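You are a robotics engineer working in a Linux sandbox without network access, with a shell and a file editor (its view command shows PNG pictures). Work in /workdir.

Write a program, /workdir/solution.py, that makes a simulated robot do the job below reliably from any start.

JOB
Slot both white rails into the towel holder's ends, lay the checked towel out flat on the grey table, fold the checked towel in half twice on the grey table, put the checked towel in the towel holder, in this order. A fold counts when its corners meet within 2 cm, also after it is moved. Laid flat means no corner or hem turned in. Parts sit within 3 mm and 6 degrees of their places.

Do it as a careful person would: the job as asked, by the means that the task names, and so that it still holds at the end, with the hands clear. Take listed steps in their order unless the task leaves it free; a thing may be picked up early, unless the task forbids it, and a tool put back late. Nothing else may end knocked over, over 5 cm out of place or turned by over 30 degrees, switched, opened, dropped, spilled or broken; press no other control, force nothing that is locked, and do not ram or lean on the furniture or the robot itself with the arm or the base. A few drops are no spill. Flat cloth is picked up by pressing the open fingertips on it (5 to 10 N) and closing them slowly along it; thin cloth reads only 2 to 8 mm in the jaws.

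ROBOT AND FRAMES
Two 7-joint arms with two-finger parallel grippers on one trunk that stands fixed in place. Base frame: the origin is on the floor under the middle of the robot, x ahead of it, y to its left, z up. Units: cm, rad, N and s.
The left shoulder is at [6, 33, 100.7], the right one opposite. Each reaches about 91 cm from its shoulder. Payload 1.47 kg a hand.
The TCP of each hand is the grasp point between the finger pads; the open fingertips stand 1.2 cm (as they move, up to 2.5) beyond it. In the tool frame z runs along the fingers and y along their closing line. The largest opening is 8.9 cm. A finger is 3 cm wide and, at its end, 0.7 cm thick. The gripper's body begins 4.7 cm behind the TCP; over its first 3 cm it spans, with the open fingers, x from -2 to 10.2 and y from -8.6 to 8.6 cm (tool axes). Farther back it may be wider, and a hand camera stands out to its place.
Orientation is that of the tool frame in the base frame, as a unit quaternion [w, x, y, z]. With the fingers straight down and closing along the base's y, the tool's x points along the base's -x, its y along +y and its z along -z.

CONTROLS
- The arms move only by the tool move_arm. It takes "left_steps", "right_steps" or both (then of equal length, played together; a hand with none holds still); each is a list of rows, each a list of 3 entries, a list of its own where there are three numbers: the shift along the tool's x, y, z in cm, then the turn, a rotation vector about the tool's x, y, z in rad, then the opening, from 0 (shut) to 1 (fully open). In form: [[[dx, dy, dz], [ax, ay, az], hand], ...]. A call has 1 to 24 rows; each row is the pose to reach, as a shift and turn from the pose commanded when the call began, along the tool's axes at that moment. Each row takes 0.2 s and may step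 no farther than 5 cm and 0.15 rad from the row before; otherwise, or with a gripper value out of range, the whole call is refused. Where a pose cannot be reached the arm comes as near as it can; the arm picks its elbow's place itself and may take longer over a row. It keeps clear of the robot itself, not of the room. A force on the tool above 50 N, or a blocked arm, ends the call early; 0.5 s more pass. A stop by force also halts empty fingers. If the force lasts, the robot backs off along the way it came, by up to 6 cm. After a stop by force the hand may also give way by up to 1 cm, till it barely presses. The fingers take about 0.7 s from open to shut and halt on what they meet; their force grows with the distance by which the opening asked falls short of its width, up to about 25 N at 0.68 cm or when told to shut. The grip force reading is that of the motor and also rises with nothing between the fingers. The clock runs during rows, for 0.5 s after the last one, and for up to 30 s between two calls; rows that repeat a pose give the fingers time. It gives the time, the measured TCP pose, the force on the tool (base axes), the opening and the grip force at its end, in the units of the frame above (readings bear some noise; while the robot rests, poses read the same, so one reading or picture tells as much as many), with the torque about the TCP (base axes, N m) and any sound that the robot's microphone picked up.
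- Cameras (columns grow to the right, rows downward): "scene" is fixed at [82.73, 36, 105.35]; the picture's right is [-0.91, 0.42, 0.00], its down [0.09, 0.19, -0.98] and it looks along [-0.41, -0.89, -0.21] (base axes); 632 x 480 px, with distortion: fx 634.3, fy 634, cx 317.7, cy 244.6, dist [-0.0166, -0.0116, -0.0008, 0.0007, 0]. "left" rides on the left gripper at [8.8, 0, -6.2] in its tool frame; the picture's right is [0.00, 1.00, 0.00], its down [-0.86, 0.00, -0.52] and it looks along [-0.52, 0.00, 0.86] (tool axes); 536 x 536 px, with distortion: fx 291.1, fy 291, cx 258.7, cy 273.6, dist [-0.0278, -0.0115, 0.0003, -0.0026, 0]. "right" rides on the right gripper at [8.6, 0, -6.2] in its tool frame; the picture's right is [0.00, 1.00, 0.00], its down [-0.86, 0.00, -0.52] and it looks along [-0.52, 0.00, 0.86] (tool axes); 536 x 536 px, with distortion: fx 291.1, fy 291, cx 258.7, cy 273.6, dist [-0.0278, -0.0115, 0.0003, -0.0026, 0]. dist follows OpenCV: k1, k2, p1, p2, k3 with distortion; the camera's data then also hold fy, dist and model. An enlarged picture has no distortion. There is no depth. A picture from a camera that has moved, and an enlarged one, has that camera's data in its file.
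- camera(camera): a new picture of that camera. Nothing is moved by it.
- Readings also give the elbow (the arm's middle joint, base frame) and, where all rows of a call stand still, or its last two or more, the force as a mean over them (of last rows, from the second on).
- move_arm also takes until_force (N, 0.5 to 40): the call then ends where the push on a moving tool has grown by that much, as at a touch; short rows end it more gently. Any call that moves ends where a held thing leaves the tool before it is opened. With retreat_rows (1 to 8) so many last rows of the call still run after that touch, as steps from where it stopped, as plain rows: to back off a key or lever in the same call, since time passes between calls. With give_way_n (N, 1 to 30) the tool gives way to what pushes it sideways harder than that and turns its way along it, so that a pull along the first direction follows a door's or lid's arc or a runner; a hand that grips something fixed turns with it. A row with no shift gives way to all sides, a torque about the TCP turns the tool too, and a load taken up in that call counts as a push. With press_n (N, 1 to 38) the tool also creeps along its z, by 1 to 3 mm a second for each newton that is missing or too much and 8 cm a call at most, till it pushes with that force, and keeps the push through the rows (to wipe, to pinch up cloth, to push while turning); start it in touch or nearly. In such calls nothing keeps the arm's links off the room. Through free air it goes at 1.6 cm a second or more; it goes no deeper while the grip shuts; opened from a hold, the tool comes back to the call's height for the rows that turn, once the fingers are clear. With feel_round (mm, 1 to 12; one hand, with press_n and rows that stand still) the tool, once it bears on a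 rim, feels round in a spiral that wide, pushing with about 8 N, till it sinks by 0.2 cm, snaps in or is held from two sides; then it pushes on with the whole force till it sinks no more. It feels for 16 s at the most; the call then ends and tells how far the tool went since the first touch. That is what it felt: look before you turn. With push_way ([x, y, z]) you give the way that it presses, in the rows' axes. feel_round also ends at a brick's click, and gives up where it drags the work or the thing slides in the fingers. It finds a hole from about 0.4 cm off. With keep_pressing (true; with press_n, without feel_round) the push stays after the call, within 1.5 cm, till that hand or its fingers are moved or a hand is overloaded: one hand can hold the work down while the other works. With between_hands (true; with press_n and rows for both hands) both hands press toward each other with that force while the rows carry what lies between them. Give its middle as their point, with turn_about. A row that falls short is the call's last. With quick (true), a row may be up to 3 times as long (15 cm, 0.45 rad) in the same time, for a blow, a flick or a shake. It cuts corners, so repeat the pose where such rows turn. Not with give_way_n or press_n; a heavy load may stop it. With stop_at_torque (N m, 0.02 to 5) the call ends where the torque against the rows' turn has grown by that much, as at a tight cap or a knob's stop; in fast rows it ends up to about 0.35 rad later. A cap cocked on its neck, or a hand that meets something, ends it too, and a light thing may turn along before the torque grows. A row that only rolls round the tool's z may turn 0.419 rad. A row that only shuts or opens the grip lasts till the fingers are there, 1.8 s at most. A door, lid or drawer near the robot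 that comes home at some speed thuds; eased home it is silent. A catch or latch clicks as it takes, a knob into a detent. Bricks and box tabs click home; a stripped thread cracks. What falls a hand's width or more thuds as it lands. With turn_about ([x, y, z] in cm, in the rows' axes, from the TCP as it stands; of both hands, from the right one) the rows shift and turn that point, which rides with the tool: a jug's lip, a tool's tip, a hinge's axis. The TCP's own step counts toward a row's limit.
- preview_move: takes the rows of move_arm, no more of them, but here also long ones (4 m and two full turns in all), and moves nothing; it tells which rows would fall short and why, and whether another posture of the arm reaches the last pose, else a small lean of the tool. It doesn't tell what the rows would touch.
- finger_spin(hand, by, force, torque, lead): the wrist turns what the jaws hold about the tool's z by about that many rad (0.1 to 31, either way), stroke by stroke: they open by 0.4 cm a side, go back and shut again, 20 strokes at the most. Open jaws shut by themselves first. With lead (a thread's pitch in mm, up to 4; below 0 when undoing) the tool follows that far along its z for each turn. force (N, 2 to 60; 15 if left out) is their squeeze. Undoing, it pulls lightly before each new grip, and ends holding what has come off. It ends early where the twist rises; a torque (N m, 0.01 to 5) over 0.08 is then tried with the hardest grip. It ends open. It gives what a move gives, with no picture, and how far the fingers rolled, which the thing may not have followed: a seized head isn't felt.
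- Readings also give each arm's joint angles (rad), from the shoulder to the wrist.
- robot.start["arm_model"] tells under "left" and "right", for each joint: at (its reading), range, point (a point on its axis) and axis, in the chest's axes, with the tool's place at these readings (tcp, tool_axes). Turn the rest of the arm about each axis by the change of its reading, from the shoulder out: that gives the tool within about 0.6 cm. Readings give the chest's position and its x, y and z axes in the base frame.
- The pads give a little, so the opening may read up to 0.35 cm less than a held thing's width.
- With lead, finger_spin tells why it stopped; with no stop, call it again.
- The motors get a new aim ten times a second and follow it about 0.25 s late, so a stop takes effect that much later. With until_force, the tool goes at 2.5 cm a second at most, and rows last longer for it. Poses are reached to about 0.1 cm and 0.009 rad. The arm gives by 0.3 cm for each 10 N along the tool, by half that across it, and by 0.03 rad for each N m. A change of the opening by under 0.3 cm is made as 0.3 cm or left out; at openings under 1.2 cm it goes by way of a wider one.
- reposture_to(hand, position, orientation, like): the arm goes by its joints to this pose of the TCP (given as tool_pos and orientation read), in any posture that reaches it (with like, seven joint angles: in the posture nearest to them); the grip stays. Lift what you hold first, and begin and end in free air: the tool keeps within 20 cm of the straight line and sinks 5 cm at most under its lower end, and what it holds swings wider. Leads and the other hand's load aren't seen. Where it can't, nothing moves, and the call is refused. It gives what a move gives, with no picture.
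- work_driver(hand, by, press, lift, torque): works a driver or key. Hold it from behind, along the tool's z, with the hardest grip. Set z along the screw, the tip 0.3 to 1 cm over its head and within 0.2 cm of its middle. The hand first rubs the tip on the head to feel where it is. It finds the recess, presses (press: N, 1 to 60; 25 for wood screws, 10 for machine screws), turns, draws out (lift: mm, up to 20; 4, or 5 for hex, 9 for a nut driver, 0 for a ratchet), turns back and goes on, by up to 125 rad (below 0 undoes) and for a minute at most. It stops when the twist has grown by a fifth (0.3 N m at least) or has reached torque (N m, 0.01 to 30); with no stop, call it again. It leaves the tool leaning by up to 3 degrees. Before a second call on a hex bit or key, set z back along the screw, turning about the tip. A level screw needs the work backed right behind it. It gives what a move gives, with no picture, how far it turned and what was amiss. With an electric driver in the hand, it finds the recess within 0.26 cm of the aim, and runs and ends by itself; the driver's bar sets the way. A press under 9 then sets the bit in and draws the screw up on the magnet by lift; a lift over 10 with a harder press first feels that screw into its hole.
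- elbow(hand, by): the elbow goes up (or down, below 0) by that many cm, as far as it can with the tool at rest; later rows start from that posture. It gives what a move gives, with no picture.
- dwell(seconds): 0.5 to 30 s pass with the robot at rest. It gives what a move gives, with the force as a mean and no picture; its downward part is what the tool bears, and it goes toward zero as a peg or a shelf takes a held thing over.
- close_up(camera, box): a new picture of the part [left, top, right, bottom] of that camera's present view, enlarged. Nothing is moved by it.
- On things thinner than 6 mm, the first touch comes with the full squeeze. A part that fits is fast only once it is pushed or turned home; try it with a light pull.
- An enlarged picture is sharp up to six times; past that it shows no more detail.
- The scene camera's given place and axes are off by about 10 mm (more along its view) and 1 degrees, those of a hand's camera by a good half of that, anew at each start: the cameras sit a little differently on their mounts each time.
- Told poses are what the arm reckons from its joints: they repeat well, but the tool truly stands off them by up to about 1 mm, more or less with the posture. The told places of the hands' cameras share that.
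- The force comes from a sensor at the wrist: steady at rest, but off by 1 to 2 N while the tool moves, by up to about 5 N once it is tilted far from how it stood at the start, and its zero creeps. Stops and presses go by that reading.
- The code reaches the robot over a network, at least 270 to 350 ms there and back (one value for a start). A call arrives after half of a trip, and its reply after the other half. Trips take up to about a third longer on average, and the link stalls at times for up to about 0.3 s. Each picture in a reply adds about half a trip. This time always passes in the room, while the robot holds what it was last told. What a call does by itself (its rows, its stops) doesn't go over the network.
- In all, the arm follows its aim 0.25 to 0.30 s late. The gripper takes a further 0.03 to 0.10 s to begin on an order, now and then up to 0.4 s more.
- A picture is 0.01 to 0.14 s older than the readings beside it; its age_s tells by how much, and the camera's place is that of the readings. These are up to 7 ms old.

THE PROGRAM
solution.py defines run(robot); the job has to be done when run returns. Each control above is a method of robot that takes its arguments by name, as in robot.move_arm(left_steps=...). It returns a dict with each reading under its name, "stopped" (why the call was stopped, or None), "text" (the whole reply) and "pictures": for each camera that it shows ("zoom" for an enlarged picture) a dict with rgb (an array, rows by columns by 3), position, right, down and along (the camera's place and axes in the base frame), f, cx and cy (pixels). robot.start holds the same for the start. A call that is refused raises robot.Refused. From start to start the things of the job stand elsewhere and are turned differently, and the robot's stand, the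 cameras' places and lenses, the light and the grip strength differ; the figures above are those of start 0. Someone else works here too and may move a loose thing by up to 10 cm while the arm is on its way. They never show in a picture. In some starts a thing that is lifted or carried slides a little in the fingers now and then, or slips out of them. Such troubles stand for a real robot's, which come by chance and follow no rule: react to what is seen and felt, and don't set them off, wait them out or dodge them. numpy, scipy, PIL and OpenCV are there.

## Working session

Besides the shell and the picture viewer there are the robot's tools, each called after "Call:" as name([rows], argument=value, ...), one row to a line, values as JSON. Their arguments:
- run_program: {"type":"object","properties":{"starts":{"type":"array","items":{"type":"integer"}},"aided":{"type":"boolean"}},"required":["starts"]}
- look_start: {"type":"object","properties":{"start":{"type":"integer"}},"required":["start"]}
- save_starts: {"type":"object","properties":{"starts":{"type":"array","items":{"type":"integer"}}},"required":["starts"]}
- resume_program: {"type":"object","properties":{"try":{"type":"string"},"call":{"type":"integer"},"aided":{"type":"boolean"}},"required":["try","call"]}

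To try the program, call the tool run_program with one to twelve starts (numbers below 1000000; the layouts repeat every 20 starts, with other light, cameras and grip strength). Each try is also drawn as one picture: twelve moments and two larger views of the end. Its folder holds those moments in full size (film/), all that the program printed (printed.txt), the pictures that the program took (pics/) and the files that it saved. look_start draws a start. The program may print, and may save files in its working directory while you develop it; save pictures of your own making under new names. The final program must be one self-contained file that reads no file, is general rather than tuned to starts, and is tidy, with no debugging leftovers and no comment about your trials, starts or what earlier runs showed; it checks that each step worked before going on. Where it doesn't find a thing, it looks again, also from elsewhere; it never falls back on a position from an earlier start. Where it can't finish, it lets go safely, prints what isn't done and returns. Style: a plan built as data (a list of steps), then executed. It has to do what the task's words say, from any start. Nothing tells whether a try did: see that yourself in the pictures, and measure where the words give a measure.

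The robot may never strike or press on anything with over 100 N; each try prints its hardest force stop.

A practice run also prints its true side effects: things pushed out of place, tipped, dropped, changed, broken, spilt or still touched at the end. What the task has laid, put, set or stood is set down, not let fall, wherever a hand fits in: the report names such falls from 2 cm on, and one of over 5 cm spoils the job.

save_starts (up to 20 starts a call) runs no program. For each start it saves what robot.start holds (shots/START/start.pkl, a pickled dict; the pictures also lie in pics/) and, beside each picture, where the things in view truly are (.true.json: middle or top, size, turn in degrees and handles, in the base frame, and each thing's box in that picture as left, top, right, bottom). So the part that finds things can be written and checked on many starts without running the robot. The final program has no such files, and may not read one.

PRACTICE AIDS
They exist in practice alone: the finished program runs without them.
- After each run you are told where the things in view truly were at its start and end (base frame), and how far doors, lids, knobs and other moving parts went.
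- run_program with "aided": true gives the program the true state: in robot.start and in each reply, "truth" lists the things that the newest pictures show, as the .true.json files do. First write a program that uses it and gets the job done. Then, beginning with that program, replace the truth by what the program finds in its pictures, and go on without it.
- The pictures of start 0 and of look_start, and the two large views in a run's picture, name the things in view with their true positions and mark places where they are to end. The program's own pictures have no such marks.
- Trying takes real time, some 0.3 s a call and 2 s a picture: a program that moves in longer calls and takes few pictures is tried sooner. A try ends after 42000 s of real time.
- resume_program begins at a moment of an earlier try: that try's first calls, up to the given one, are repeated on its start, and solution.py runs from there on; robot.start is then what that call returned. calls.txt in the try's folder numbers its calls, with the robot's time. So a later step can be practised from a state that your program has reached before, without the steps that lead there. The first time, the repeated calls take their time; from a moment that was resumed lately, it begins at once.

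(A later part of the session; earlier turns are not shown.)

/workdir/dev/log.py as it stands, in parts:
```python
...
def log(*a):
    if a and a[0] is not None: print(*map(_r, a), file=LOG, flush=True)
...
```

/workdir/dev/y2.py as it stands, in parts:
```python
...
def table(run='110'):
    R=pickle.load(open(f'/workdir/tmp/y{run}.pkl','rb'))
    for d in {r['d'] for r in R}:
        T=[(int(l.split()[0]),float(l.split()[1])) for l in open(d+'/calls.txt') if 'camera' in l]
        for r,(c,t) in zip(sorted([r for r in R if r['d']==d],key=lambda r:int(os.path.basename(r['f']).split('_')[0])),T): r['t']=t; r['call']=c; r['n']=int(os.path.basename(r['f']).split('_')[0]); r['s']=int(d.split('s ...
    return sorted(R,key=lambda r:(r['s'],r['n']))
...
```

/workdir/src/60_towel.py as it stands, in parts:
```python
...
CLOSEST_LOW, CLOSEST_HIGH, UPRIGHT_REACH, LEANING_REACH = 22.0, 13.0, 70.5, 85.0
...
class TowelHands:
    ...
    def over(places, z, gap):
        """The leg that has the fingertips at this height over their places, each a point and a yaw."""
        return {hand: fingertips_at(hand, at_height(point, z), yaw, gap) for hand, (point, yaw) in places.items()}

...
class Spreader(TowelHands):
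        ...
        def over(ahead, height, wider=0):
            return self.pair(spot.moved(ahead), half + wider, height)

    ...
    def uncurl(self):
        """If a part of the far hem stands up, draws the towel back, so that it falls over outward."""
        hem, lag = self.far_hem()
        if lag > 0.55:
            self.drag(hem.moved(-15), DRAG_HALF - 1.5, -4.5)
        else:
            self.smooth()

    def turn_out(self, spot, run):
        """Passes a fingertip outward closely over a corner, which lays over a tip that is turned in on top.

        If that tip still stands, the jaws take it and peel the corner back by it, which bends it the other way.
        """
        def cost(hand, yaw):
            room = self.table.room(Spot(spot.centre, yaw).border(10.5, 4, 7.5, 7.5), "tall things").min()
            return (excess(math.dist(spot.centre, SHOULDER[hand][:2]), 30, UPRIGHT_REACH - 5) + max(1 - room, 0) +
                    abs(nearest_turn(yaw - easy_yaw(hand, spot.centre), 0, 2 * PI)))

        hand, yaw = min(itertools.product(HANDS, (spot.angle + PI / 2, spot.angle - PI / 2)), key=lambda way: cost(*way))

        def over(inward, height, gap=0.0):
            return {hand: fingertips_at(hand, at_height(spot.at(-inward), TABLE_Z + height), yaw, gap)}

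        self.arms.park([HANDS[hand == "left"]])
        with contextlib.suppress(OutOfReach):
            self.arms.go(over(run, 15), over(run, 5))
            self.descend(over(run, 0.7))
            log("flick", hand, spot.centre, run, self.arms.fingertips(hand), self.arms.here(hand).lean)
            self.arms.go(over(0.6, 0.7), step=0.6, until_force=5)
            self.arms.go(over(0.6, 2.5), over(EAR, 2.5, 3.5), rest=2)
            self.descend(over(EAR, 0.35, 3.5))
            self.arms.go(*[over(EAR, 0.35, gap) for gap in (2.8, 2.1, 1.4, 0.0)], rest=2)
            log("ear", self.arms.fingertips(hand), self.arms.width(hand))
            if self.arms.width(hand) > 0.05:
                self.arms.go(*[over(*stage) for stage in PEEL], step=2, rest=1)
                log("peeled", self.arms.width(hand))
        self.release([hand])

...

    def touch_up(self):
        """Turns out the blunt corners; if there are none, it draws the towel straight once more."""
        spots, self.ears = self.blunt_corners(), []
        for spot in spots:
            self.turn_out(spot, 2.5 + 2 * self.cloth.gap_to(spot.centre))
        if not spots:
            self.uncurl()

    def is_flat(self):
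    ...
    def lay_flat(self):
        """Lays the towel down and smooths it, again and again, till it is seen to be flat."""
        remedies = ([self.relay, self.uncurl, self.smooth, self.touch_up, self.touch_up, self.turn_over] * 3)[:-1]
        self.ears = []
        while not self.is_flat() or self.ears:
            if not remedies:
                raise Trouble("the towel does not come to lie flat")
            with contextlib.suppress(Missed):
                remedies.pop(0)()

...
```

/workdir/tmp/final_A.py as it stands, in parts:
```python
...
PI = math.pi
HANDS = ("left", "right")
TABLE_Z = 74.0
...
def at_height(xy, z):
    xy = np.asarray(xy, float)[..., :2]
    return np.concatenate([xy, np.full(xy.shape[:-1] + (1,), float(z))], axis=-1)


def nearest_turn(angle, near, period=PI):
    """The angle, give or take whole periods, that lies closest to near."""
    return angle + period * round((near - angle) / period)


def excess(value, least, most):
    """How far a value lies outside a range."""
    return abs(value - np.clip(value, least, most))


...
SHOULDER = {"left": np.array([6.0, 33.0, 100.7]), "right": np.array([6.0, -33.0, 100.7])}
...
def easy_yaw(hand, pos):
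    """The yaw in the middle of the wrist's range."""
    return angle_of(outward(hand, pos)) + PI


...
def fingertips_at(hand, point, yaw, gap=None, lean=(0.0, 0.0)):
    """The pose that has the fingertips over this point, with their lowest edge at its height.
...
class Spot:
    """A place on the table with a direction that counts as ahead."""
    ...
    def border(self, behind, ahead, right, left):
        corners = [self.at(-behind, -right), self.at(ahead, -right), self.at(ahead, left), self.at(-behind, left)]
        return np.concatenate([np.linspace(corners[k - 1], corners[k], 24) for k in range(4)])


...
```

```bash
cd /workdir; sed -n 262,290p src/60_towel.py; cat src/70_folds.py
```

```text
                  self.tips("left", line.centre, 28), step=2.5)

        def tail():
            corner = self.glance(line.at(-28), 22).tip_toward(-heading(line.angle))
            log("tail", corner.tip, corner.flaw, np.linalg.norm(corner.tip - line.centre))
            return [corner] if math.dist(corner.tip, line.centre) > 22 else []

        self.pinch_corner("right", tail, "the towel does not hang from a corner")

    def tauten(self, spot):
        """Draws the hands apart till the cloth between them pulls; gives half of a span that is just short of that."""
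        self.move({"right": self.arms.shifted("right", np.array([0, 0, 8]))}, self.pair(spot, 11.3, 32), step=3)
        self.move(self.pair(spot, 26, 32), step=0.5, until_force=4)
        span = np.linalg.norm(self.arms.fingertips("left") - self.arms.fingertips("right"))
        log("taut", span, self.arms.force("left"), self.arms.force("right"))
        return span / 2 - 0.5

    def lay_flaps(self, spot, way):
        """Lays the two corners that hang between the hands on the table, and frees the right hand.

        They point ahead (way 1) or back (-1), so that the one that ends the left hand's hem lies on top.
        """
        line = spot.moved(0, self.half - 24.5)
        self.move(self.pair(line.moved(8), self.half, 37), step=2.5, rest=1)
        self.arms.settle()
        self.swing(-9 * heading(line.angle), 4)
        self.move(self.pair(line.moved(16 * way), self.half, 33), step=2, rest=2)
        self.arms.settle()
        self.move(*[self.pair(line.moved(ahead * way), self.half, height) for ahead, height in ((-5, 22), (-16, 11))], step=2.5)
# ---------------------------------------------------------------- folding the towel

CREASE_GAP, RIDGE_GAP, RIDGE_STANDS = 4.8, 5.1, 3.1
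HEM_INSET, CLOSED_INSET = 1.8, 1.0
RIDGE_SHIFTS = {"left": (-0.2, -0.6, 0.2), "right": (0.2, 0.55, -0.2)}
RIDGE_LIFT = 4.0
TWO_LAYERS = (0.325, 1.0)
RUN_UP, LOW_LEAN, RETREAT = 14.0, 0.75, 2.8


@dataclass
class Fold:
    """How a fold is made: the hands pinch the crease at both ends, lift it and lay it down toward the robot.

    turn is the hands' yaw against the way ahead, and landing tells what the place needs where the towel is laid.
    lean is how far the hands lie back as the towel first touches: the less it bends there, the less its layers shift.
    """
    double: bool
    turn: float
    lean: float
    landing: Needs


FIRST_FOLD = Fold(False, PI / 2, 0.6, Needs(
    (0.5, 1.1),
    (("anything", 3.5, (12, 15, 17, 17)), ("low things", 2, (18, 0, 18, 17)), ("tall things", 2, (22, 20, 25, 17))),
    ((SHOULDER["left"], (10, 0), 40, 67), (SHOULDER["right"], (-10, 0), 34, 67), (SHOULDER["right"], (-19, 15), 28, 99),
     (SHOULDER["right"], (-11, -15), 34, 99),
     (np.zeros(2), (-19, 15), 28, 99), (SHOULDER["left"], (23, 15), 40, 78), (SHOULDER["right"], (23, -15), 40, 78))))
SECOND_FOLD = Fold(True, 3 * PI / 2, 1.4, Needs(
    (-0.35, 0.1),
    (("anything", 5, (9, 15, 14, 12)), ("low things", 2, (20, 0, 13, 13)), ("tall things", 2, (22, 9, 13, 21))),
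    ((SHOULDER["left"], (20, 10), 40, 77), (SHOULDER["right"], (20, -10), 40, 77), (SHOULDER["left"], (-8, 10), 50, 99),
     (SHOULDER["right"], (-8, -10), 45, 99), (np.zeros(2), (-8, 0), 46, 99))))

Outline = collections.namedtuple("Outline", "ground distance length width turn stray")
HALF = Outline(TABLE_Z + 0.4, 36, TOWEL_WIDTH, TOWEL_LENGTH / 2, PI / 2, 0.9)
QUARTER = Outline(TABLE_Z + 0.8, 30, TOWEL_LENGTH / 2, TOWEL_WIDTH / 2, 0.0, 2.0)
STOWED = QUARTER._replace(ground=FLOOR_Z + 0.8)
CORNER_PLAY, STRAY_WHITE = 2.0, 6.0


class Folder(TowelHands):
    """Folds the flat towel. packet is where it lies after a fold, facing its hems.

    The flat towel's far right corner stays on top through both folds; margins tells how far the stripes run from it.
    """

    def __init__(self, arms, spreader):
        super().__init__(arms)
        self.spreader = spreader
        self.packet = self.crease = self.half = self.flap = self.margins = None

    def find_crease(self, fold):
        """Finds the line that halves the towel's long sides; gives where the hands are to pinch it, along those sides."""
        corners = self.spreader.cloth.quadrangle()[0]
        ends, sides = (corners[[0, 2]] + corners[[1, 3]]) / 2, corners[[0, 3]] - corners[[1, 2]]
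        left, right = HEM_INSET, CLOSED_INSET if fold.double else HEM_INSET
        ahead = self.packet.angle - PI / 2 if fold.double else self.spreader.lane.angle
        self.crease = Spot(ends.mean(0), nearest_turn(angle_of(ends[1] - ends[0]) - PI / 2, ahead)).moved(0, (right - left) / 2)
        self.half = (np.linalg.norm(ends[1] - ends[0]) - left - right) / 2
        self.flap = np.linalg.norm(sides, axis=1).mean() / 2
        self.turns = dict.fromkeys(HANDS, fold.turn + nearest_turn(angle_of(sides.sum(0)) - self.crease.angle, 0))
        log("crease", self.crease.centre, math.degrees(self.crease.angle), "skew", 1000 * (self.turns["left"] - fold.turn))
        self.arms.go(self.pair(self.crease, self.half + 4, 21, gap=CREASE_GAP))
        return {hand: (self.crease.at(0, SIDE[hand] * self.half), self.crease.angle + self.turns[hand]) for hand in HANDS}

    def pinch_single(self):
        places = self.find_crease(FIRST_FOLD)
        self.margins = self.spreader.cloth.stripes(self.crease.angle).offsets
        log("margins", self.margins)
        self.pinch(places, CREASE_GAP)

    def pinch_ridge(self, hand, point, yaw):
        """Pinches a ridge in both layers. If the lower one does not come along, or too much does, it tries a little beside.

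        The fingers press only till the ridge stands, since they would pin the lower layer down.
        """
        shifts = list(RIDGE_SHIFTS[hand])
        while shifts:
            places = {hand: (point + shifts.pop(0) * heading(self.crease.angle), yaw)}
            self.touch_down(places, RIDGE_GAP)
            self.work_jaws(places, [RIDGE_GAP, *np.linspace(RIDGE_GAP, RIDGE_STANDS, 5)], press_n=PRESS)
            self.arms.settle()
            self.work_jaws(places, [RIDGE_STANDS] * 3 + [2.2, 0.0], rise=0.8)
            log("pinch", [(hand, self.arms.fingertips(hand), self.arms.width(hand), self.arms.force(hand)[2])])
            if not excess(self.arms.width(hand), *TWO_LAYERS):
                self.arms.holding.add(hand)
                return
            if self.arms.width(hand) > TWO_LAYERS[1]:
                shifts.reverse()
            self.flatten_ridge(places)
        raise Missed("the jaws do not catch the lower layer")

    def flatten_ridge(self, places):
        self.arms.go(self.over(places, TABLE_Z + 0.4, 0.0), step=1.4)
        self.unpinch(places, CREASE_GAP, HOVER_Z)

    def pinch_double(self):
        """Raises a ridge from the edge where the layers are joined, and then pinches it at the hems."""
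        places = self.find_crease(SECOND_FOLD)
        self.pinch_ridge("right", *places["right"])
        span = 2 * self.half - 3
        lifted = self.crease.at(0, span - math.sqrt(span**2 - RIDGE_LIFT**2) - self.half)
        self.move(self.over({"right": (lifted, places["right"][1])}, TABLE_Z + 0.3 + RIDGE_LIFT, 0.0), step=1.4)
        try:
            self.pinch_ridge("left", *places["left"])
        except Missed:
            self.flatten_ridge({"right": places["right"]})
            raise

    def fold_path(self, fold, landing, lean):
        """The legs that carry the hanging towel to a landing, poise it, lay it down in one quick stroke, and leave it.

        The first fold's stroke swings the hems out, so that they trail as they touch and no corner turns under. Each stroke
        ends with a jerk, which takes up the slack that friction would leave in the outer layers. A stage is a way ahead
        of where the crease is to lie, a height and a lean.
        """
        crease, drop, low = self.crease, self.flap - 1.2, min(lean, LOW_LEAN)
        end = landing.moved(-drop / 2)
        start = end.moved(drop + RUN_UP)

        def legs(stages, gap=0.0):
            return [self.pair(end.moved(ahead), self.half, height, leant, gap) for ahead, height, leant in stages]

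        def hanging(*stages):
            return [(drop + RUN_UP - back, drop + over, lean) for back, over in stages]

        carry = [self.pair(Spot(crease.centre + share * (start.centre - crease.centre), crease.angle + share * (start.angle - crease.angle)),
                           self.half, drop + 4) for share in np.linspace(0, 1, 5)]
        if fold.double:
            ready, stroke = hanging((0, 4), (1, 1.2)), hanging((12, -5)) + [(9.5, 4, (lean + low) / 2)]
        else:
            ready, stroke = hanging((0, 3.5)), hanging((5, 3), (10, 3), (5, 3), (0, 3), (9, -2), (16, -9)) + [(13.5, 6.5, lean), (9, 3.5, lean)]
        jerk = [(ahead, height, low) for ahead, height in ((7.5, 1.5), (7.5, 1.5), (10, 2.3), (13, 3), (13, 3), (3.5, 2), (1.5, 1.2), (0.5, 1), (0, 0.8))]
        leave = [(-RETREAT * math.sin(low), 0.35 + RETREAT * math.cos(low), low), (4, 19, low)]
        return carry, legs(ready), legs(stroke + jerk), legs(leave, 1.5)

    def choose_landing(self, fold):
        """The best place for the folded towel that the arms can follow it to, and the lean that they manage there."""
        landings = list(self.spreader.table.spots(*fold.landing))
        for k, less in sorted(itertools.product(range(len(landings)), range(4)), key=lambda way: way[0] + 5 * way[1]):
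            way = landings[k], fold.lean * (1 - 0.15 * less)
            if self.arms.can_go(*itertools.chain(*self.fold_path(fold, *way))):
                return way
        return landings[0], 0.3

    def poise(self, fold, landing, lean):
        """Lifts the towel and takes it to where its stroke begins; gives the lean there, which is less if the arms meet."""
        carry = self.fold_path(fold, landing, lean)[0]
        self.move(carry[0], step=2.5, rest=2)
        if fold.double and min(self.arms.width(hand) for hand in HANDS) < TWO_LAYERS[0]:
            raise Slipped("the lower layer has left the jaws")
        for share in (1.0, 0.8, 0.55):
            ready = self.fold_path(fold, landing, share * lean)[1]
            with contextlib.suppress(OutOfReach):
                self.move(*carry[1:], ready[0], step=2, rest=3)
                self.move(ready[-1], step=2)
                return share * lean
            carry = []
        raise OutOfReach("the arms cannot hold the towel where it is to be laid")

    def fold(self, fold):
        """Lifts the pinched crease and lays the towel down."""
        landing, lean = self.choose_landing(fold)
        log("landing", landing.centre, math.degrees(landing.angle), lean)
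        stroke, leave = self.fold_path(fold, landing, self.poise(fold, landing, lean))[2:]
        log("hover", [self.arms.readings[hand + "_joint angles"] for hand in HANDS])
        self.arms.settle()
        self.arms.dash(stroke)
        log("laid", [self.arms.readings[hand + "_joint angles"] for hand in HANDS])
        self.arms.settle()
        self.spreader.where, self.packet = landing.centre, Spot(landing.centre, landing.angle + fold.double * PI / 2)
        self.arms.holding.clear()
        self.arms.go({hand: self.arms.shifted(hand, 0, 1.5) for hand in HANDS})
        with contextlib.suppress(Trouble):
            self.arms.go(leave[0], step=1)
            self.arms.go(leave[1])
        log("left", [self.arms.readings[hand + "_joint angles"] for hand in HANDS])
        with contextlib.suppress(Trouble):
            self.arms.park()

    def locate(self, outline):
        """Finds where the folded towel lies now."""
        corners = self.spreader.observe(outline.distance, outline.ground).quadrangle()[0]
        angle = angle_of((corners[[0, 3]] - corners[[1, 2]]).sum(0)) + outline.turn
        self.packet = Spot(corners.mean(0), nearest_turn(angle, self.packet.angle))
        self.spreader.hems = left_of(heading(angle))
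        dump("packet", self.packet)

    def top_corner(self, stripes):
        """The top layer's corner, as its stripes place it."""
        inward = [nearest_turn(shift, 1.0, CHECK_SIZE) for shift in stripes.offsets - self.margins]
        return Corner(stripes.corner + np.linalg.solve(stripes.ways, inward), np.array([-left_of(stripes.ways[0]), left_of(stripes.ways[1])]), 0.0)

    def corner_spread(self, top):
        """About how far apart the four corners of the twice folded towel lie.

        Other layers show where they stand proud of the top one. The bottom layer is as much too narrow as the top one is too wide.
        """
        cloth = self.spreader.cloth
        across, along = ((cloth.outline - top.tip) @ np.linalg.inv(top.edges)).T
        around = np.hypot(across, along) < 4 + cloth.gap_to(top.tip)
        opposite = (across > 10) & (abs(along - 3.75) < 2.25)
        if not opposite.any():
            return math.inf
        beside, beyond = abs(across[around].min()), abs(along[around].min())
        lag = max(2 * np.median(across[opposite]) + 0.5 - TOWEL_WIDTH, 0)
        log("proud", beyond, beside, "lag", lag)
        return max(1.2 * beside, 1.2 * beyond, 0.4 + 0.68 * (beside + beyond) + lag)

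    def check(self, outline):
        """Sees from the folded towel's outline and stripes that its corners meet."""
        self.locate(outline)
        cloth = self.spreader.cloth
        (corners, stray), stripes = cloth.quadrangle(), cloth.stripes(self.packet.angle)
        length, width = cloth.chart.box_round(cloth.mask & cloth.yellow)[2:]
        self.spreader.top_corner = top = self.top_corner(stripes)
        spread = math.dist(top.tip, stripes.corner) if outline is HALF else self.corner_spread(top)
        log("spread", spread, "stray white", stripes.stray, top.tip)
        log("folded", side_lengths(corners), stray, (length, width), corners.ravel())
        truth()
        if max(spread, length - outline.length, width - outline.width) > CORNER_PLAY or stray > outline.stray or stripes.stray > STRAY_WHITE:
            raise Trouble("the towel's corners do not meet")
        if outline is not STOWED and self.spreader.table.room(corners, "low things").min() < 0:
            raise Trouble("the folded towel does not lie on the bare table")
```

```bash
cd /workdir; cat src/80_stow.py; cat src/10_arms.py
```

```text
# ---------------------------------------------------------------- putting the folded towel in the holder

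PACKET_LENGTH, PACKET_WIDTH, PACKET_THICKNESS = TOWEL_LENGTH / 2, TOWEL_WIDTH / 2, 0.3
SLIDE_PRESS, SLIDE_LEAD, GATE_GAP = 4.0, 3.5, 4.2
SCOOP_OUTSIDE, ARCH_FOOT, GRIP_DEPTH, PIN_DEPTH, ALL_LAYERS = 1.5, 2.6, 3.45, 4.65, (0.42, 1.1)
TOW_LOW, TOW_HIGH, TOW_LEAN = 9.0, 12.2, -0.15
TAIL_HOME, TAIL_RADIUS = 7.6, 8.0


def packet_border(spot):
    return spot.border(PACKET_LENGTH / 2, PACKET_LENGTH / 2, PACKET_WIDTH / 2, PACKET_WIDTH / 2)


def handier_turn(spots):
    """How far the right wrist must twist to close the jaws along each of these spots, and its yaw against them."""
    return min((max(abs(nearest_turn(spot.angle + turn - easy_yaw("right", spot.centre), 0, 2 * PI)) for spot in spots), turn)
               for turn in (PI / 2, -PI / 2))


@dataclass
class Route:
    """How the folded towel is towed to its home: it comes in askew by bend, and its tail follows an arc."""
    home: Spot
    bend: float

    def tail(self, share):
        """Where the part that trails on the ground is, with this share of the bend still to go."""
        bend = share * self.bend
        return Spot(self.home.at(TAIL_HOME + TAIL_RADIUS * abs(math.sin(bend)), math.copysign(TAIL_RADIUS * (1 - math.cos(bend)), bend)),
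                    self.home.angle + bend)

    def gate(self):
        """Where the towel lies before the holder when the tow begins."""
        entry = self.tail(1)
        rim = max(entry.locate(corner)[0] for corner in rectangle(self.home.centre, self.home.angle, *HOLDER_SIZE[:2]))
        return entry.moved(rim + GATE_GAP + PACKET_LENGTH / 2)

    def lead(self, share):
        """How far the hand is ahead of the tail, and how high.

        It keeps low while the towel crosses the rim askew, lest the layers fan out; then it rises, lest the tail tips over inward.
        """
        askew = np.clip((abs(share * self.bend) - 0.15) / 0.45, 0, 1)
        return 9 + 3 * askew, TOW_HIGH + askew * (TOW_LOW - TOW_HIGH)

    def tow(self):
        """The hand's places on the way, each with a height and a lean."""
        end = self.home.moved(GRIP_DEPTH + 0.7 - PACKET_LENGTH / 2)
        swing = [(self.tail(share).moved(-self.lead(share)[0]), self.lead(share)[1], TOW_LEAN) for share in np.linspace(1, 0, 6)]
        return [(swing[0][0].moved(9), *swing[0][1:]), *swing, (end.moved(1.6), 6.5, TOW_LEAN), (end.moved(0.1), 3.0, 0.0), (end.moved(-0.2), 1.7, 0.0)]


class Stower(TowelHands):
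    """Tows the folded towel into the holder. Its loose end never hangs, so that its layers stay as they are.

    Its spots face from the towel's closed edge, where all layers are joined, to that loose end.
    """

    def __init__(self, arms, folder, work):
        super().__init__(arms)
        self.folder, self.spreader, self.work = folder, folder.spreader, work
        self.route = None

    def confirm_holder(self):
        self.work.confirm()
        self.spreader.follow(self.work.holder)

    def slide_path(self, gate):
        start = self.folder.packet
        swing = nearest_turn(gate.angle - start.angle, 0, 2 * PI)
        return [Spot(start.centre + share * (gate.centre - start.centre), start.angle + share * swing) for share in np.linspace(0, 1, 7)]

    def route_cost(self, route):
        table, gate = self.spreader.table, route.gate()
        path, edge = self.slide_path(gate), gate.moved(GRIP_DEPTH / 2 - PACKET_LENGTH / 2)
        spans = [math.dist(point, SHOULDER["right"][:2]) for point in (gate.at(-SLIDE_LEAD), edge.centre)]
        twist = max(handier_turn(path)[0], handier_turn([edge] + [spot for spot, _, _ in route.tow()])[0])
        crowded = max(max(1 - table.room(packet_border(spot), "low things").min(),
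                          -table.room(spot.moved(-SLIDE_LEAD).border(9, 9, 11, 11), "tall things").min(), 0) for spot in path[1:])
        return (3 * route.bend**2 + excess(np.array(spans), 25, UPRIGHT_REACH - 1).max()**2 / 2 + 20 * max(twist - 2.2, 0) + 5 * crowded +
                max(1 - table.room(packet_border(gate)).min(), 0)**2 / 4)

    def slide(self, gate):
        """Presses the open fingertips on the towel, and slides it over the table to the gate."""
        arms, path = self.arms, self.slide_path(gate)
        turn = handier_turn(path)[1]

        def over(spot, z):
            return {"right": fingertips_at("right", at_height(spot.at(-SLIDE_LEAD), z), spot.angle + turn, FULL_GAP)}

        arms.go(over(path[0], HOVER_Z), rest=1)
        self.descend(over(path[0], TABLE_Z + 1.0))
        arms.go(over(path[0], TABLE_Z + 0.6), rest=3, press_n=SLIDE_PRESS)
        arms.go(*[over(spot, arms.fingertips("right")[2]) for spot in path[1:]], step=1.5, press_n=SLIDE_PRESS)
        log("slid", arms.fingertips("right"), arms.force("right"), arms.here("right").lean)
        self.raise_hands(["right"])
        self.spreader.where, self.folder.packet = gate.centre, gate

    def line_up(self):
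        """Chooses the route into the holder, and slides the towel till it is seen to lie at its gate."""
        holder = self.work.holder
        self.route = min((Route(Spot(holder.centre[:2], holder.angle + half_turns * PI), bend)
                          for half_turns in (0, 1) for bend in np.linspace(-1.5, 1.5, 61)), key=self.route_cost)
        gate = self.route.gate()
        log("route", self.route.home.centre, math.degrees(self.route.home.angle), self.route.bend, gate.centre, self.route_cost(self.route))
        for _ in range(4):
            packet = self.folder.packet
            log("at gate?", gate.locate(packet.centre), nearest_turn(packet.angle - gate.angle, 0, 2 * PI))
            if math.dist(packet.centre, gate.centre) < 1.2 and math.cos(packet.angle - gate.angle) > 0.995:
                return
            self.slide(gate)
            self.folder.check(QUARTER)
        raise Trouble("the folded towel does not follow the hand")

    def scoop(self):
        """Takes the closed edge. After a miss it lets go, looks again and takes more of the towel, or less."""
        shifts = [0.0, 0.45, -0.45]
        while shifts:
            edge = self.folder.packet.moved(shifts.pop(0) - side_lengths(self.spreader.cloth.quadrangle()[0])[::2].mean() / 2)
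            self.gather(edge)
            if not excess(self.arms.width("right"), *ALL_LAYERS):
                self.arms.holding.add("right")
                return
            if self.arms.width("right") > ALL_LAYERS[1]:
                shifts.reverse()
            self.let_go(edge.moved(GRIP_DEPTH), 0.7)
            self.folder.locate(QUARTER)
            truth()
        raise Missed("the jaws do not catch the layers of the folded towel neatly")

    def gather(self, edge):
        """Gathers all layers at an edge into the right hand.

        One finger pins them while the other pushes them up into an arch from outside. The jaws then rise, and shut on that arch.
        """
        arms = self.arms
        self.turns["right"] = handier_turn([edge] + [spot for spot, _, _ in self.route.tow()])[1]

        def pose(outer, inner, height):
            """The hand tilts so that the outer finger is on the table while the inner one is on the cloth."""
            tilt = PACKET_THICKNESS / (PIN_DEPTH - min(outer, ARCH_FOOT) + FINGER_THICKNESS)
            return self.towing(edge.moved((outer + inner) / 2), height, tilt, inner - outer)

        arms.go(pose(-SCOOP_OUTSIDE, PIN_DEPTH, 9), rest=1)
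        self.descend(pose(-SCOOP_OUTSIDE, PIN_DEPTH, 0.4))
        arms.go(*[pose(outer, PIN_DEPTH, 0) for outer in [-SCOOP_OUTSIDE] * 3 + [*np.linspace(-SCOOP_OUTSIDE, ARCH_FOOT, 11)]], press_n=PRESS)
        log("scooping", arms.fingertips("right"), arms.width("right"), arms.force("right"), arms.here("right").lean)
        arms.settle()
        arms.go(*[pose(ARCH_FOOT, PIN_DEPTH, 0.8)] * 2, *[pose(GRIP_DEPTH - half, GRIP_DEPTH + half, 0.75) for half in (0.7, 0.0)], rest=1)
        log("scoop", arms.fingertips("right"), arms.width("right"))
        arms.go(self.towing(edge.moved(GRIP_DEPTH - 0.3), 2.5), step=1, rest=1)

    def towing(self, spot, height, lean=0.0, gap=0.0):
        return {"right": fingertips_at("right", at_height(spot.centre, TABLE_Z + height), spot.angle + self.turns["right"], gap,
                                       lean * heading(spot.angle))}

    def let_go(self, spot, height):
        """Opens the jaws with the inner finger standing still, so that the gathered edge unrolls."""
        self.arms.holding.clear()
        self.arms.go(self.towing(spot, height), *[self.towing(spot.moved(0.5 - gap / 2), height, gap=gap) for gap in np.linspace(1.3, 4.8, 6)], rest=2)
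        self.raise_hands(["right"])

    def tow(self):
        grip, path = self.folder.packet.moved(GRIP_DEPTH - PACKET_LENGTH / 2), self.route.tow()
        self.move(self.towing(grip.moved(-3), TOW_LOW, TOW_LEAN), step=1.5, rest=3)
        self.move(*[self.towing(*place) for place in path[:2]], step=1.5, rest=2)
        self.move(*[self.towing(*place) for place in path[2:]], step=1.4, rest=1)
        log("stow force", self.arms.force("right"))
        self.arms.settle()
        self.let_go(*path[-1][:2])
        self.spreader.where, self.folder.packet = self.route.home.centre, self.route.home

    def check(self):
        """Sees that the towel lies inside the holder, still folded."""
        self.folder.check(STOWED)
        log("in holder", self.route.home.locate(self.folder.packet.centre), self.folder.packet.angle - self.route.home.angle)
        corners = at_height(self.spreader.cloth.quadrangle()[0], FLOOR_Z)
        if (abs(self.work.holder.to_local(corners)[:, :2]) > [SLOT_OFFSET, HOLDER_SIZE[1] / 2]).any():
            raise Trouble("the towel is not wholly inside the holder")


# ---------------------------------------------------------------- arms

SHOULDER = {"left": np.array([6.0, 33.0, 100.7]), "right": np.array([6.0, -33.0, 100.7])}
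WRIST_BACK, WRIST_ASIDE, WRIST_RANGE = 24.68, 7.6, 63.8
FULL_GAP, FINGER_WIDTH, FINGER_THICKNESS = 8.89, 3.0, 0.7
ROWS_PER_CALL = 24
ROW_TURN = 0.135


def orientation(yaw, lean=(0.0, 0.0)):
    """Tool axes with the fingers down, turned by yaw and then leant toward the given (x, y).

    At yaw 0 the jaws close along y and the camera is on the robot's side.
    """
    tip = Rotation.from_rotvec([lean[1], -lean[0], 0.0])
    return (tip * Rotation.from_euler("z", yaw)).as_matrix() @ np.diag([-1.0, 1.0, -1.0])


def outward(hand, pos):
    return unit(np.asarray(pos)[:2] - SHOULDER[hand][:2])


def easy_yaw(hand, pos):
    """The yaw in the middle of the wrist's range."""
    return angle_of(outward(hand, pos)) + PI


def closing_yaw(hand, pos, line):
    """The easier of the two yaws that close the jaws along this line."""
    return nearest_turn(angle_of(line) - PI / 2, easy_yaw(hand, pos))


def stretch(hand, pos, axes):
    """How far the wrist is from the shoulder in this pose."""
    span = np.asarray(pos) - WRIST_BACK * axes[:, 2] - SHOULDER[hand]
    along = span @ axes[:, 2]
    return math.hypot(along, math.sqrt(max(span @ span - along**2, 0.0)) - WRIST_ASIDE)


def lean_to_reach(hand, pos, lean=(0.0, 0.0), way=None, limit=WRIST_RANGE):
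    """The given lean, with as little added along way (default: outward) as brings pos into reach."""
    out = outward(hand, pos)
    way = out if way is None else unit(way) * math.copysign(1.0, np.dot(way, out))
    lean = np.asarray(lean, float)
    amounts = np.arange(0.0, 1.8, 0.01)
    spans = []
    for amount in amounts:
        spans.append(stretch(hand, pos, orientation(0.0, lean + amount * way)))
        if spans[-1] <= limit:
            break
    return lean + amounts[int(np.argmin(spans))] * way


def tip_length(gap):
    """How far the fingertips stand beyond the TCP at this opening."""
    return 2.5 - 0.0155 * gap**2


@dataclass
class Aim:
    """Where a hand is to go. A yaw or gap of None stays as it is."""
    pos: np.ndarray
    yaw: float = None
    gap: float = None
    lean: tuple = (0.0, 0.0)

    @classmethod
    def of(cls, pos, axes):
        fingers = axes[:, 2]
        sideways = np.linalg.norm(fingers[:2])
        lean = fingers[:2] * math.atan2(sideways, -fingers[2]) / max(sideways, 1e-9)
        turn = orientation(0.0, lean).T @ axes
        return cls(pos, -math.atan2(turn[1, 0], turn[0, 0]), None, lean)


def fingertips_at(hand, point, yaw, gap=None, lean=(0.0, 0.0)):
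    """The pose that has the fingertips over this point, with their lowest edge at its height.

    Near the table the hand leans for reach across its closing line, so that both fingers stay level.
    """
    pos, length = np.asarray(point, float) + [0, 0, 2.5], tip_length(gap or 0.0)
    half_size = np.array([FINGER_WIDTH / 2, (gap or 0.0) / 2 + FINGER_THICKNESS])
    low = point[2] < TABLE_Z + 10 and abs(heading(yaw) @ outward(hand, pos)) > 0.5
    for _ in range(3):
        full_lean = lean_to_reach(hand, pos, lean, heading(yaw) if low else None)
        axes = orientation(yaw, full_lean)
        pos = point - length * axes[:, 2] + [0, 0, half_size @ abs(axes[2, :2])]
    return Aim(pos, yaw, gap, full_lean)


PARKED = {"left": Aim(np.array([28.0, 38.0, 108.0]), PI, FULL_GAP),
          "right": Aim(np.array([21.0, -66.0, 108.0]), PI, FULL_GAP)}
PLAIN_POSTURE = {"left": [-0.2, 0.0, 0.0, 2.1, 0.0, 1.2, 0.0], "right": [-1.1, -0.2, 0.0, 2.1, 0.0, 1.2, 0.0]}
CLEAR_Z = 98.0


class Arms:
    """Moves the hands along straight legs and keeps their latest readings."""

    def __init__(self, robot):
        self.robot = robot
        self.readings = dict(robot.start)
        self.gap = {hand: self.width(hand) for hand in HANDS}
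        self.holding = set()

    def call(self, control, **arguments):
        try:
            reply = getattr(self.robot, control)(**arguments)
        except self.robot.Refused as refusal:
            raise Trouble(f"{control} was refused: {refusal}") from refusal
        if control != "preview_move":
            self.readings.update(reply)
        return reply

    def settle(self, seconds=0.5):
        """Holds still while the cloth comes to rest."""
        self.call("dwell", seconds=seconds)

    def pos(self, hand):
        return np.array(self.readings[hand + "_tool_pos"], float)

    def axes(self, hand):
        w, x, y, z = self.readings[hand + "_orientation"]
        return Rotation.from_quat([x, y, z, w]).as_matrix()

    def width(self, hand):
        return self.readings[hand + "_gripper_width"]

    def here(self, hand):
        """The present pose as an Aim."""
        aim = Aim.of(self.pos(hand), self.axes(hand))
        roll = self.readings[hand + "_joint angles"][6] * (1 if hand == "left" else -1)
        return replace(aim, yaw=nearest_turn(aim.yaw, easy_yaw(hand, aim.pos) + roll, 2 * PI), gap=self.gap[hand])

    def _frames(self, legs, step):
        """Poses, one for each row, that lead through the legs; a leg maps hands to Aims."""
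        last = {hand: self.here(hand) for leg in legs for hand in leg}
        frames = []
        for leg in legs:
            goal = dict(last)
            for hand, aim in leg.items():
                pos = np.asarray(aim.pos, float)
                yaw = last[hand].yaw if aim.yaw is None else nearest_turn(aim.yaw, easy_yaw(hand, pos), 2 * PI)
                goal[hand] = Aim(pos, yaw, last[hand].gap if aim.gap is None else aim.gap, lean_to_reach(hand, pos, aim.lean))
            count = max(max(np.linalg.norm(goal[hand].pos - last[hand].pos) / step,
                            math.hypot(goal[hand].yaw - last[hand].yaw,
                                       np.linalg.norm(goal[hand].lean - last[hand].lean)) / ROW_TURN, 1)
                        for hand in goal)
            while True:
                part = [{hand: self._between(hand, last[hand], goal[hand], share) for hand in goal}
                        for share in np.linspace(0, 1, math.ceil(count) + 1)]
                turns = [Rotation.from_matrix(a[hand][1].T @ b[hand][1]).magnitude()
                         for a, b in zip(part, part[1:]) for hand in goal]
                if max(turns) <= ROW_TURN or count > 150:
                    break
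                count *= 1.15
            frames += part[1:]
            last = goal
        return frames

    @staticmethod
    def _between(hand, start, end, share):
        pos = start.pos + share * (end.pos - start.pos)
        lean = lean_to_reach(hand, pos, start.lean + share * (end.lean - start.lean), limit=WRIST_RANGE + 0.7)
        return pos, orientation(start.yaw + share * (end.yaw - start.yaw), lean), end.gap

    def _rows(self, frames):
        rows = {}
        for hand in frames[0]:
            pos, axes = self.pos(hand), self.axes(hand)
            rows[hand + "_steps"] = [
                [(axes.T @ (p - pos)).tolist(), Rotation.from_matrix(axes.T @ r).as_rotvec().tolist(),
                 float(np.clip(gap / FULL_GAP, 0, 1))] for p, r, gap in (frame[hand] for frame in frames)]
        return rows

    def _away(self, frame):
        """How far the hands are from a frame; a radian counts as 5 cm."""
        return max(math.dist(pos, self.pos(hand)) + 5 * Rotation.from_matrix(axes.T @ self.axes(hand)).magnitude()
                   for hand, (pos, axes, _) in frame.items())

    def play(self, frames, **options):
        """Runs the frames. True if they all ran, False if a touch that was asked for ended them.

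        After a row that falls just short, the rest still run, with leave to take a longer step.
        """
        while frames:
            part, frames = frames[:ROWS_PER_CALL], frames[ROWS_PER_CALL:]
            reply = self.call("move_arm", **self._rows(part), **options)
            self.gap.update({hand: frame[2] for hand, frame in part[-1].items()})
            stopped, reached = reply["stopped"], min(range(len(part)), key=lambda k: self._away(part[k]))
            if stopped and "left the tool" in stopped:
                if any(f"{hand} hand" in stopped for hand in self.holding):
                    raise Slipped(stopped)
                frames = part[reached:] + frames
            elif stopped and "until_force" in options and "limit" not in stopped:
                return False
            elif stopped:
                raise (OutOfReach if "blocked" in stopped else Trouble)(stopped)
            elif "out of reach" in reply["text"]:
                log("SHORT", reply["t"], reached, len(part), self._away(part[reached]), [line for line in reply["text"].splitlines() if "out of reach" in line], [reply[hand + "_joint angles"] for hand in part[0]])
                if self._away(part[reached]) > 1.8:
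                    raise OutOfReach(next(line for line in reply["text"].splitlines() if "out of reach" in line))
                frames, options["quick"] = part[reached + 1:] + frames, "press_n" not in options
        return True

    def go(self, *legs, step=4.5, rest=0, **options):
        """Moves through the legs, at most step a row, then rests for so many rows."""
        frames = self._frames(legs, step)
        return self.play(frames + frames[-1:] * rest, **options)

    def dash(self, legs):
        """Moves through the legs quickly, with one row for each."""
        self.play([{hand: (aim.pos, orientation(aim.yaw, aim.lean), aim.gap) for hand, aim in leg.items()} for leg in legs], quick=True)

    def can_go(self, *legs):
        frames = self._frames(legs, 4.5)
        keep = np.unique(np.linspace(0, len(frames) - 1, ROWS_PER_CALL).round().astype(int))
        return "every row is in reach" in self.call("preview_move", **self._rows([frames[i] for i in keep]))

    def shifted(self, hand, shift, gap=None):
        """The Aim that moves a hand by a shift without turning it."""
        return Aim(self.pos(hand) + shift, None, gap, self.here(hand).lean)

    def is_parked(self, hand):
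        joints = np.subtract(self.readings[hand + "_joint angles"], PLAIN_POSTURE[hand])
        return math.dist(self.pos(hand), PARKED[hand].pos) < 2 and abs(joints[:6]).max() < 1.0

    def park(self, hands=HANDS):
        """Lifts these hands and takes them aside. An arm that has got twisted goes back to its plain posture."""
        hands = [hand for hand in hands if not self.is_parked(hand)]
        if hands:
            with contextlib.suppress(OutOfReach):
                self.go({hand: self.shifted(hand, [0, 0, max(0.0, CLEAR_Z - self.pos(hand)[2])]) for hand in hands},
                        {hand: PARKED[hand] for hand in hands})
        hands = [hand for hand in hands if not self.is_parked(hand)]
        for hand, (out, away) in itertools.product(hands, ((10, 0), (0, 0), (-10, 0), (0, 16))):
            pos, other = self.pos(hand), self.pos(HANDS[hand == "left"])
            if pos[2] < CLEAR_Z - 4:
                with contextlib.suppress(OutOfReach):
                    self.go({hand: Aim(at_height(pos[:2] + out * outward(hand, pos) + away * unit(pos[:2] - other[:2]), CLEAR_Z))})
        for hand in hands:
            log("REPOSTURE", hand, self.readings["t"], self.pos(hand), self.readings[hand + "_joint angles"])
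            x, y, z, w = Rotation.from_matrix(orientation(PARKED[hand].yaw)).as_quat()
            self.call("reposture_to", hand=hand, position=PARKED[hand].pos.tolist(), orientation=[w, x, y, z], like=PLAIN_POSTURE[hand])
            log("   ->", self.readings["t"], self.pos(hand), self.readings[hand + "_joint angles"])

    def fingertips(self, hand):
        return self.pos(hand) + tip_length(self.width(hand)) * self.axes(hand)[:, 2]
```

```bash
cd /workdir; cat > /tmp/e1.py <<'EOF'
from ed import *
f='src/60_towel.py'
s=open(f).read()
old=s[s.index('        If that tip still stands, the jaws take it'):s.index('        def over(inward, height, gap=0.0):')]
new='''        If that tip still stands, the jaws take it and peel the corner back by it, which bends it the other way.
        A corner is left alone where the hand would have to lean far, or would come near something tall.
        """
        def cramp(hand, yaw):
            lean = np.linalg.norm(fingertips_at(hand, at_height(spot.centre, TABLE_Z), yaw).lean)
            room = self.table.room(Spot(spot.centre, yaw).border(10.5, 4, 7.5, 7.5), "tall things").min()
            return max(35 * lean - min(room + 1, 12), 0)

        def cost(hand, yaw):
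            return (10 * cramp(hand, yaw) + excess(math.dist(spot.centre, SHOULDER[hand][:2]), 30, UPRIGHT_REACH - 5) +
                    abs(nearest_turn(yaw - easy_yaw(hand, spot.centre), 0, 2 * PI)))

        hand, yaw = min(itertools.product(HANDS, (spot.angle + PI / 2, spot.angle - PI / 2)), key=lambda way: cost(*way))
        log("cramp", hand, spot.centre, cramp(hand, yaw))
        if cramp(hand, yaw):
            return

'''
s=s.replace(old,new)
s=s.replace('''    def touch_up(self):
        """Turns out the blunt corners; if there are none, it draws the towel straight once more."""''','''    def touch_up(self, otherwise):
        """Turns out the blunt corners; if there are none, it uses the other remedy."""''')
s=s.replace('''        if not spots:
            self.uncurl()
''','''        if not spots:
            otherwise()
''')
s=s.replace('''        remedies = ([self.relay, self.uncurl, self.smooth, self.touch_up, self.touch_up, self.turn_over] * 3)[:-1]
''','''        draws = [self.uncurl, self.smooth]
        remedies = ([self.relay, *draws, *[partial(self.touch_up, draw) for draw in draws], self.turn_over] * 3)[:-1]
''')
open(f,'w').write(s)
EOF
PYTHONPATH=dev python3 /tmp/e1.py; grep -h -E "flick|ear |peeled|flat\?" runs/11[01]_*/printed.txt runs/10[5-9]_*/printed.txt | grep -E "flick" | cut -c1-160 | head -70
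```

```text
(no output)
```

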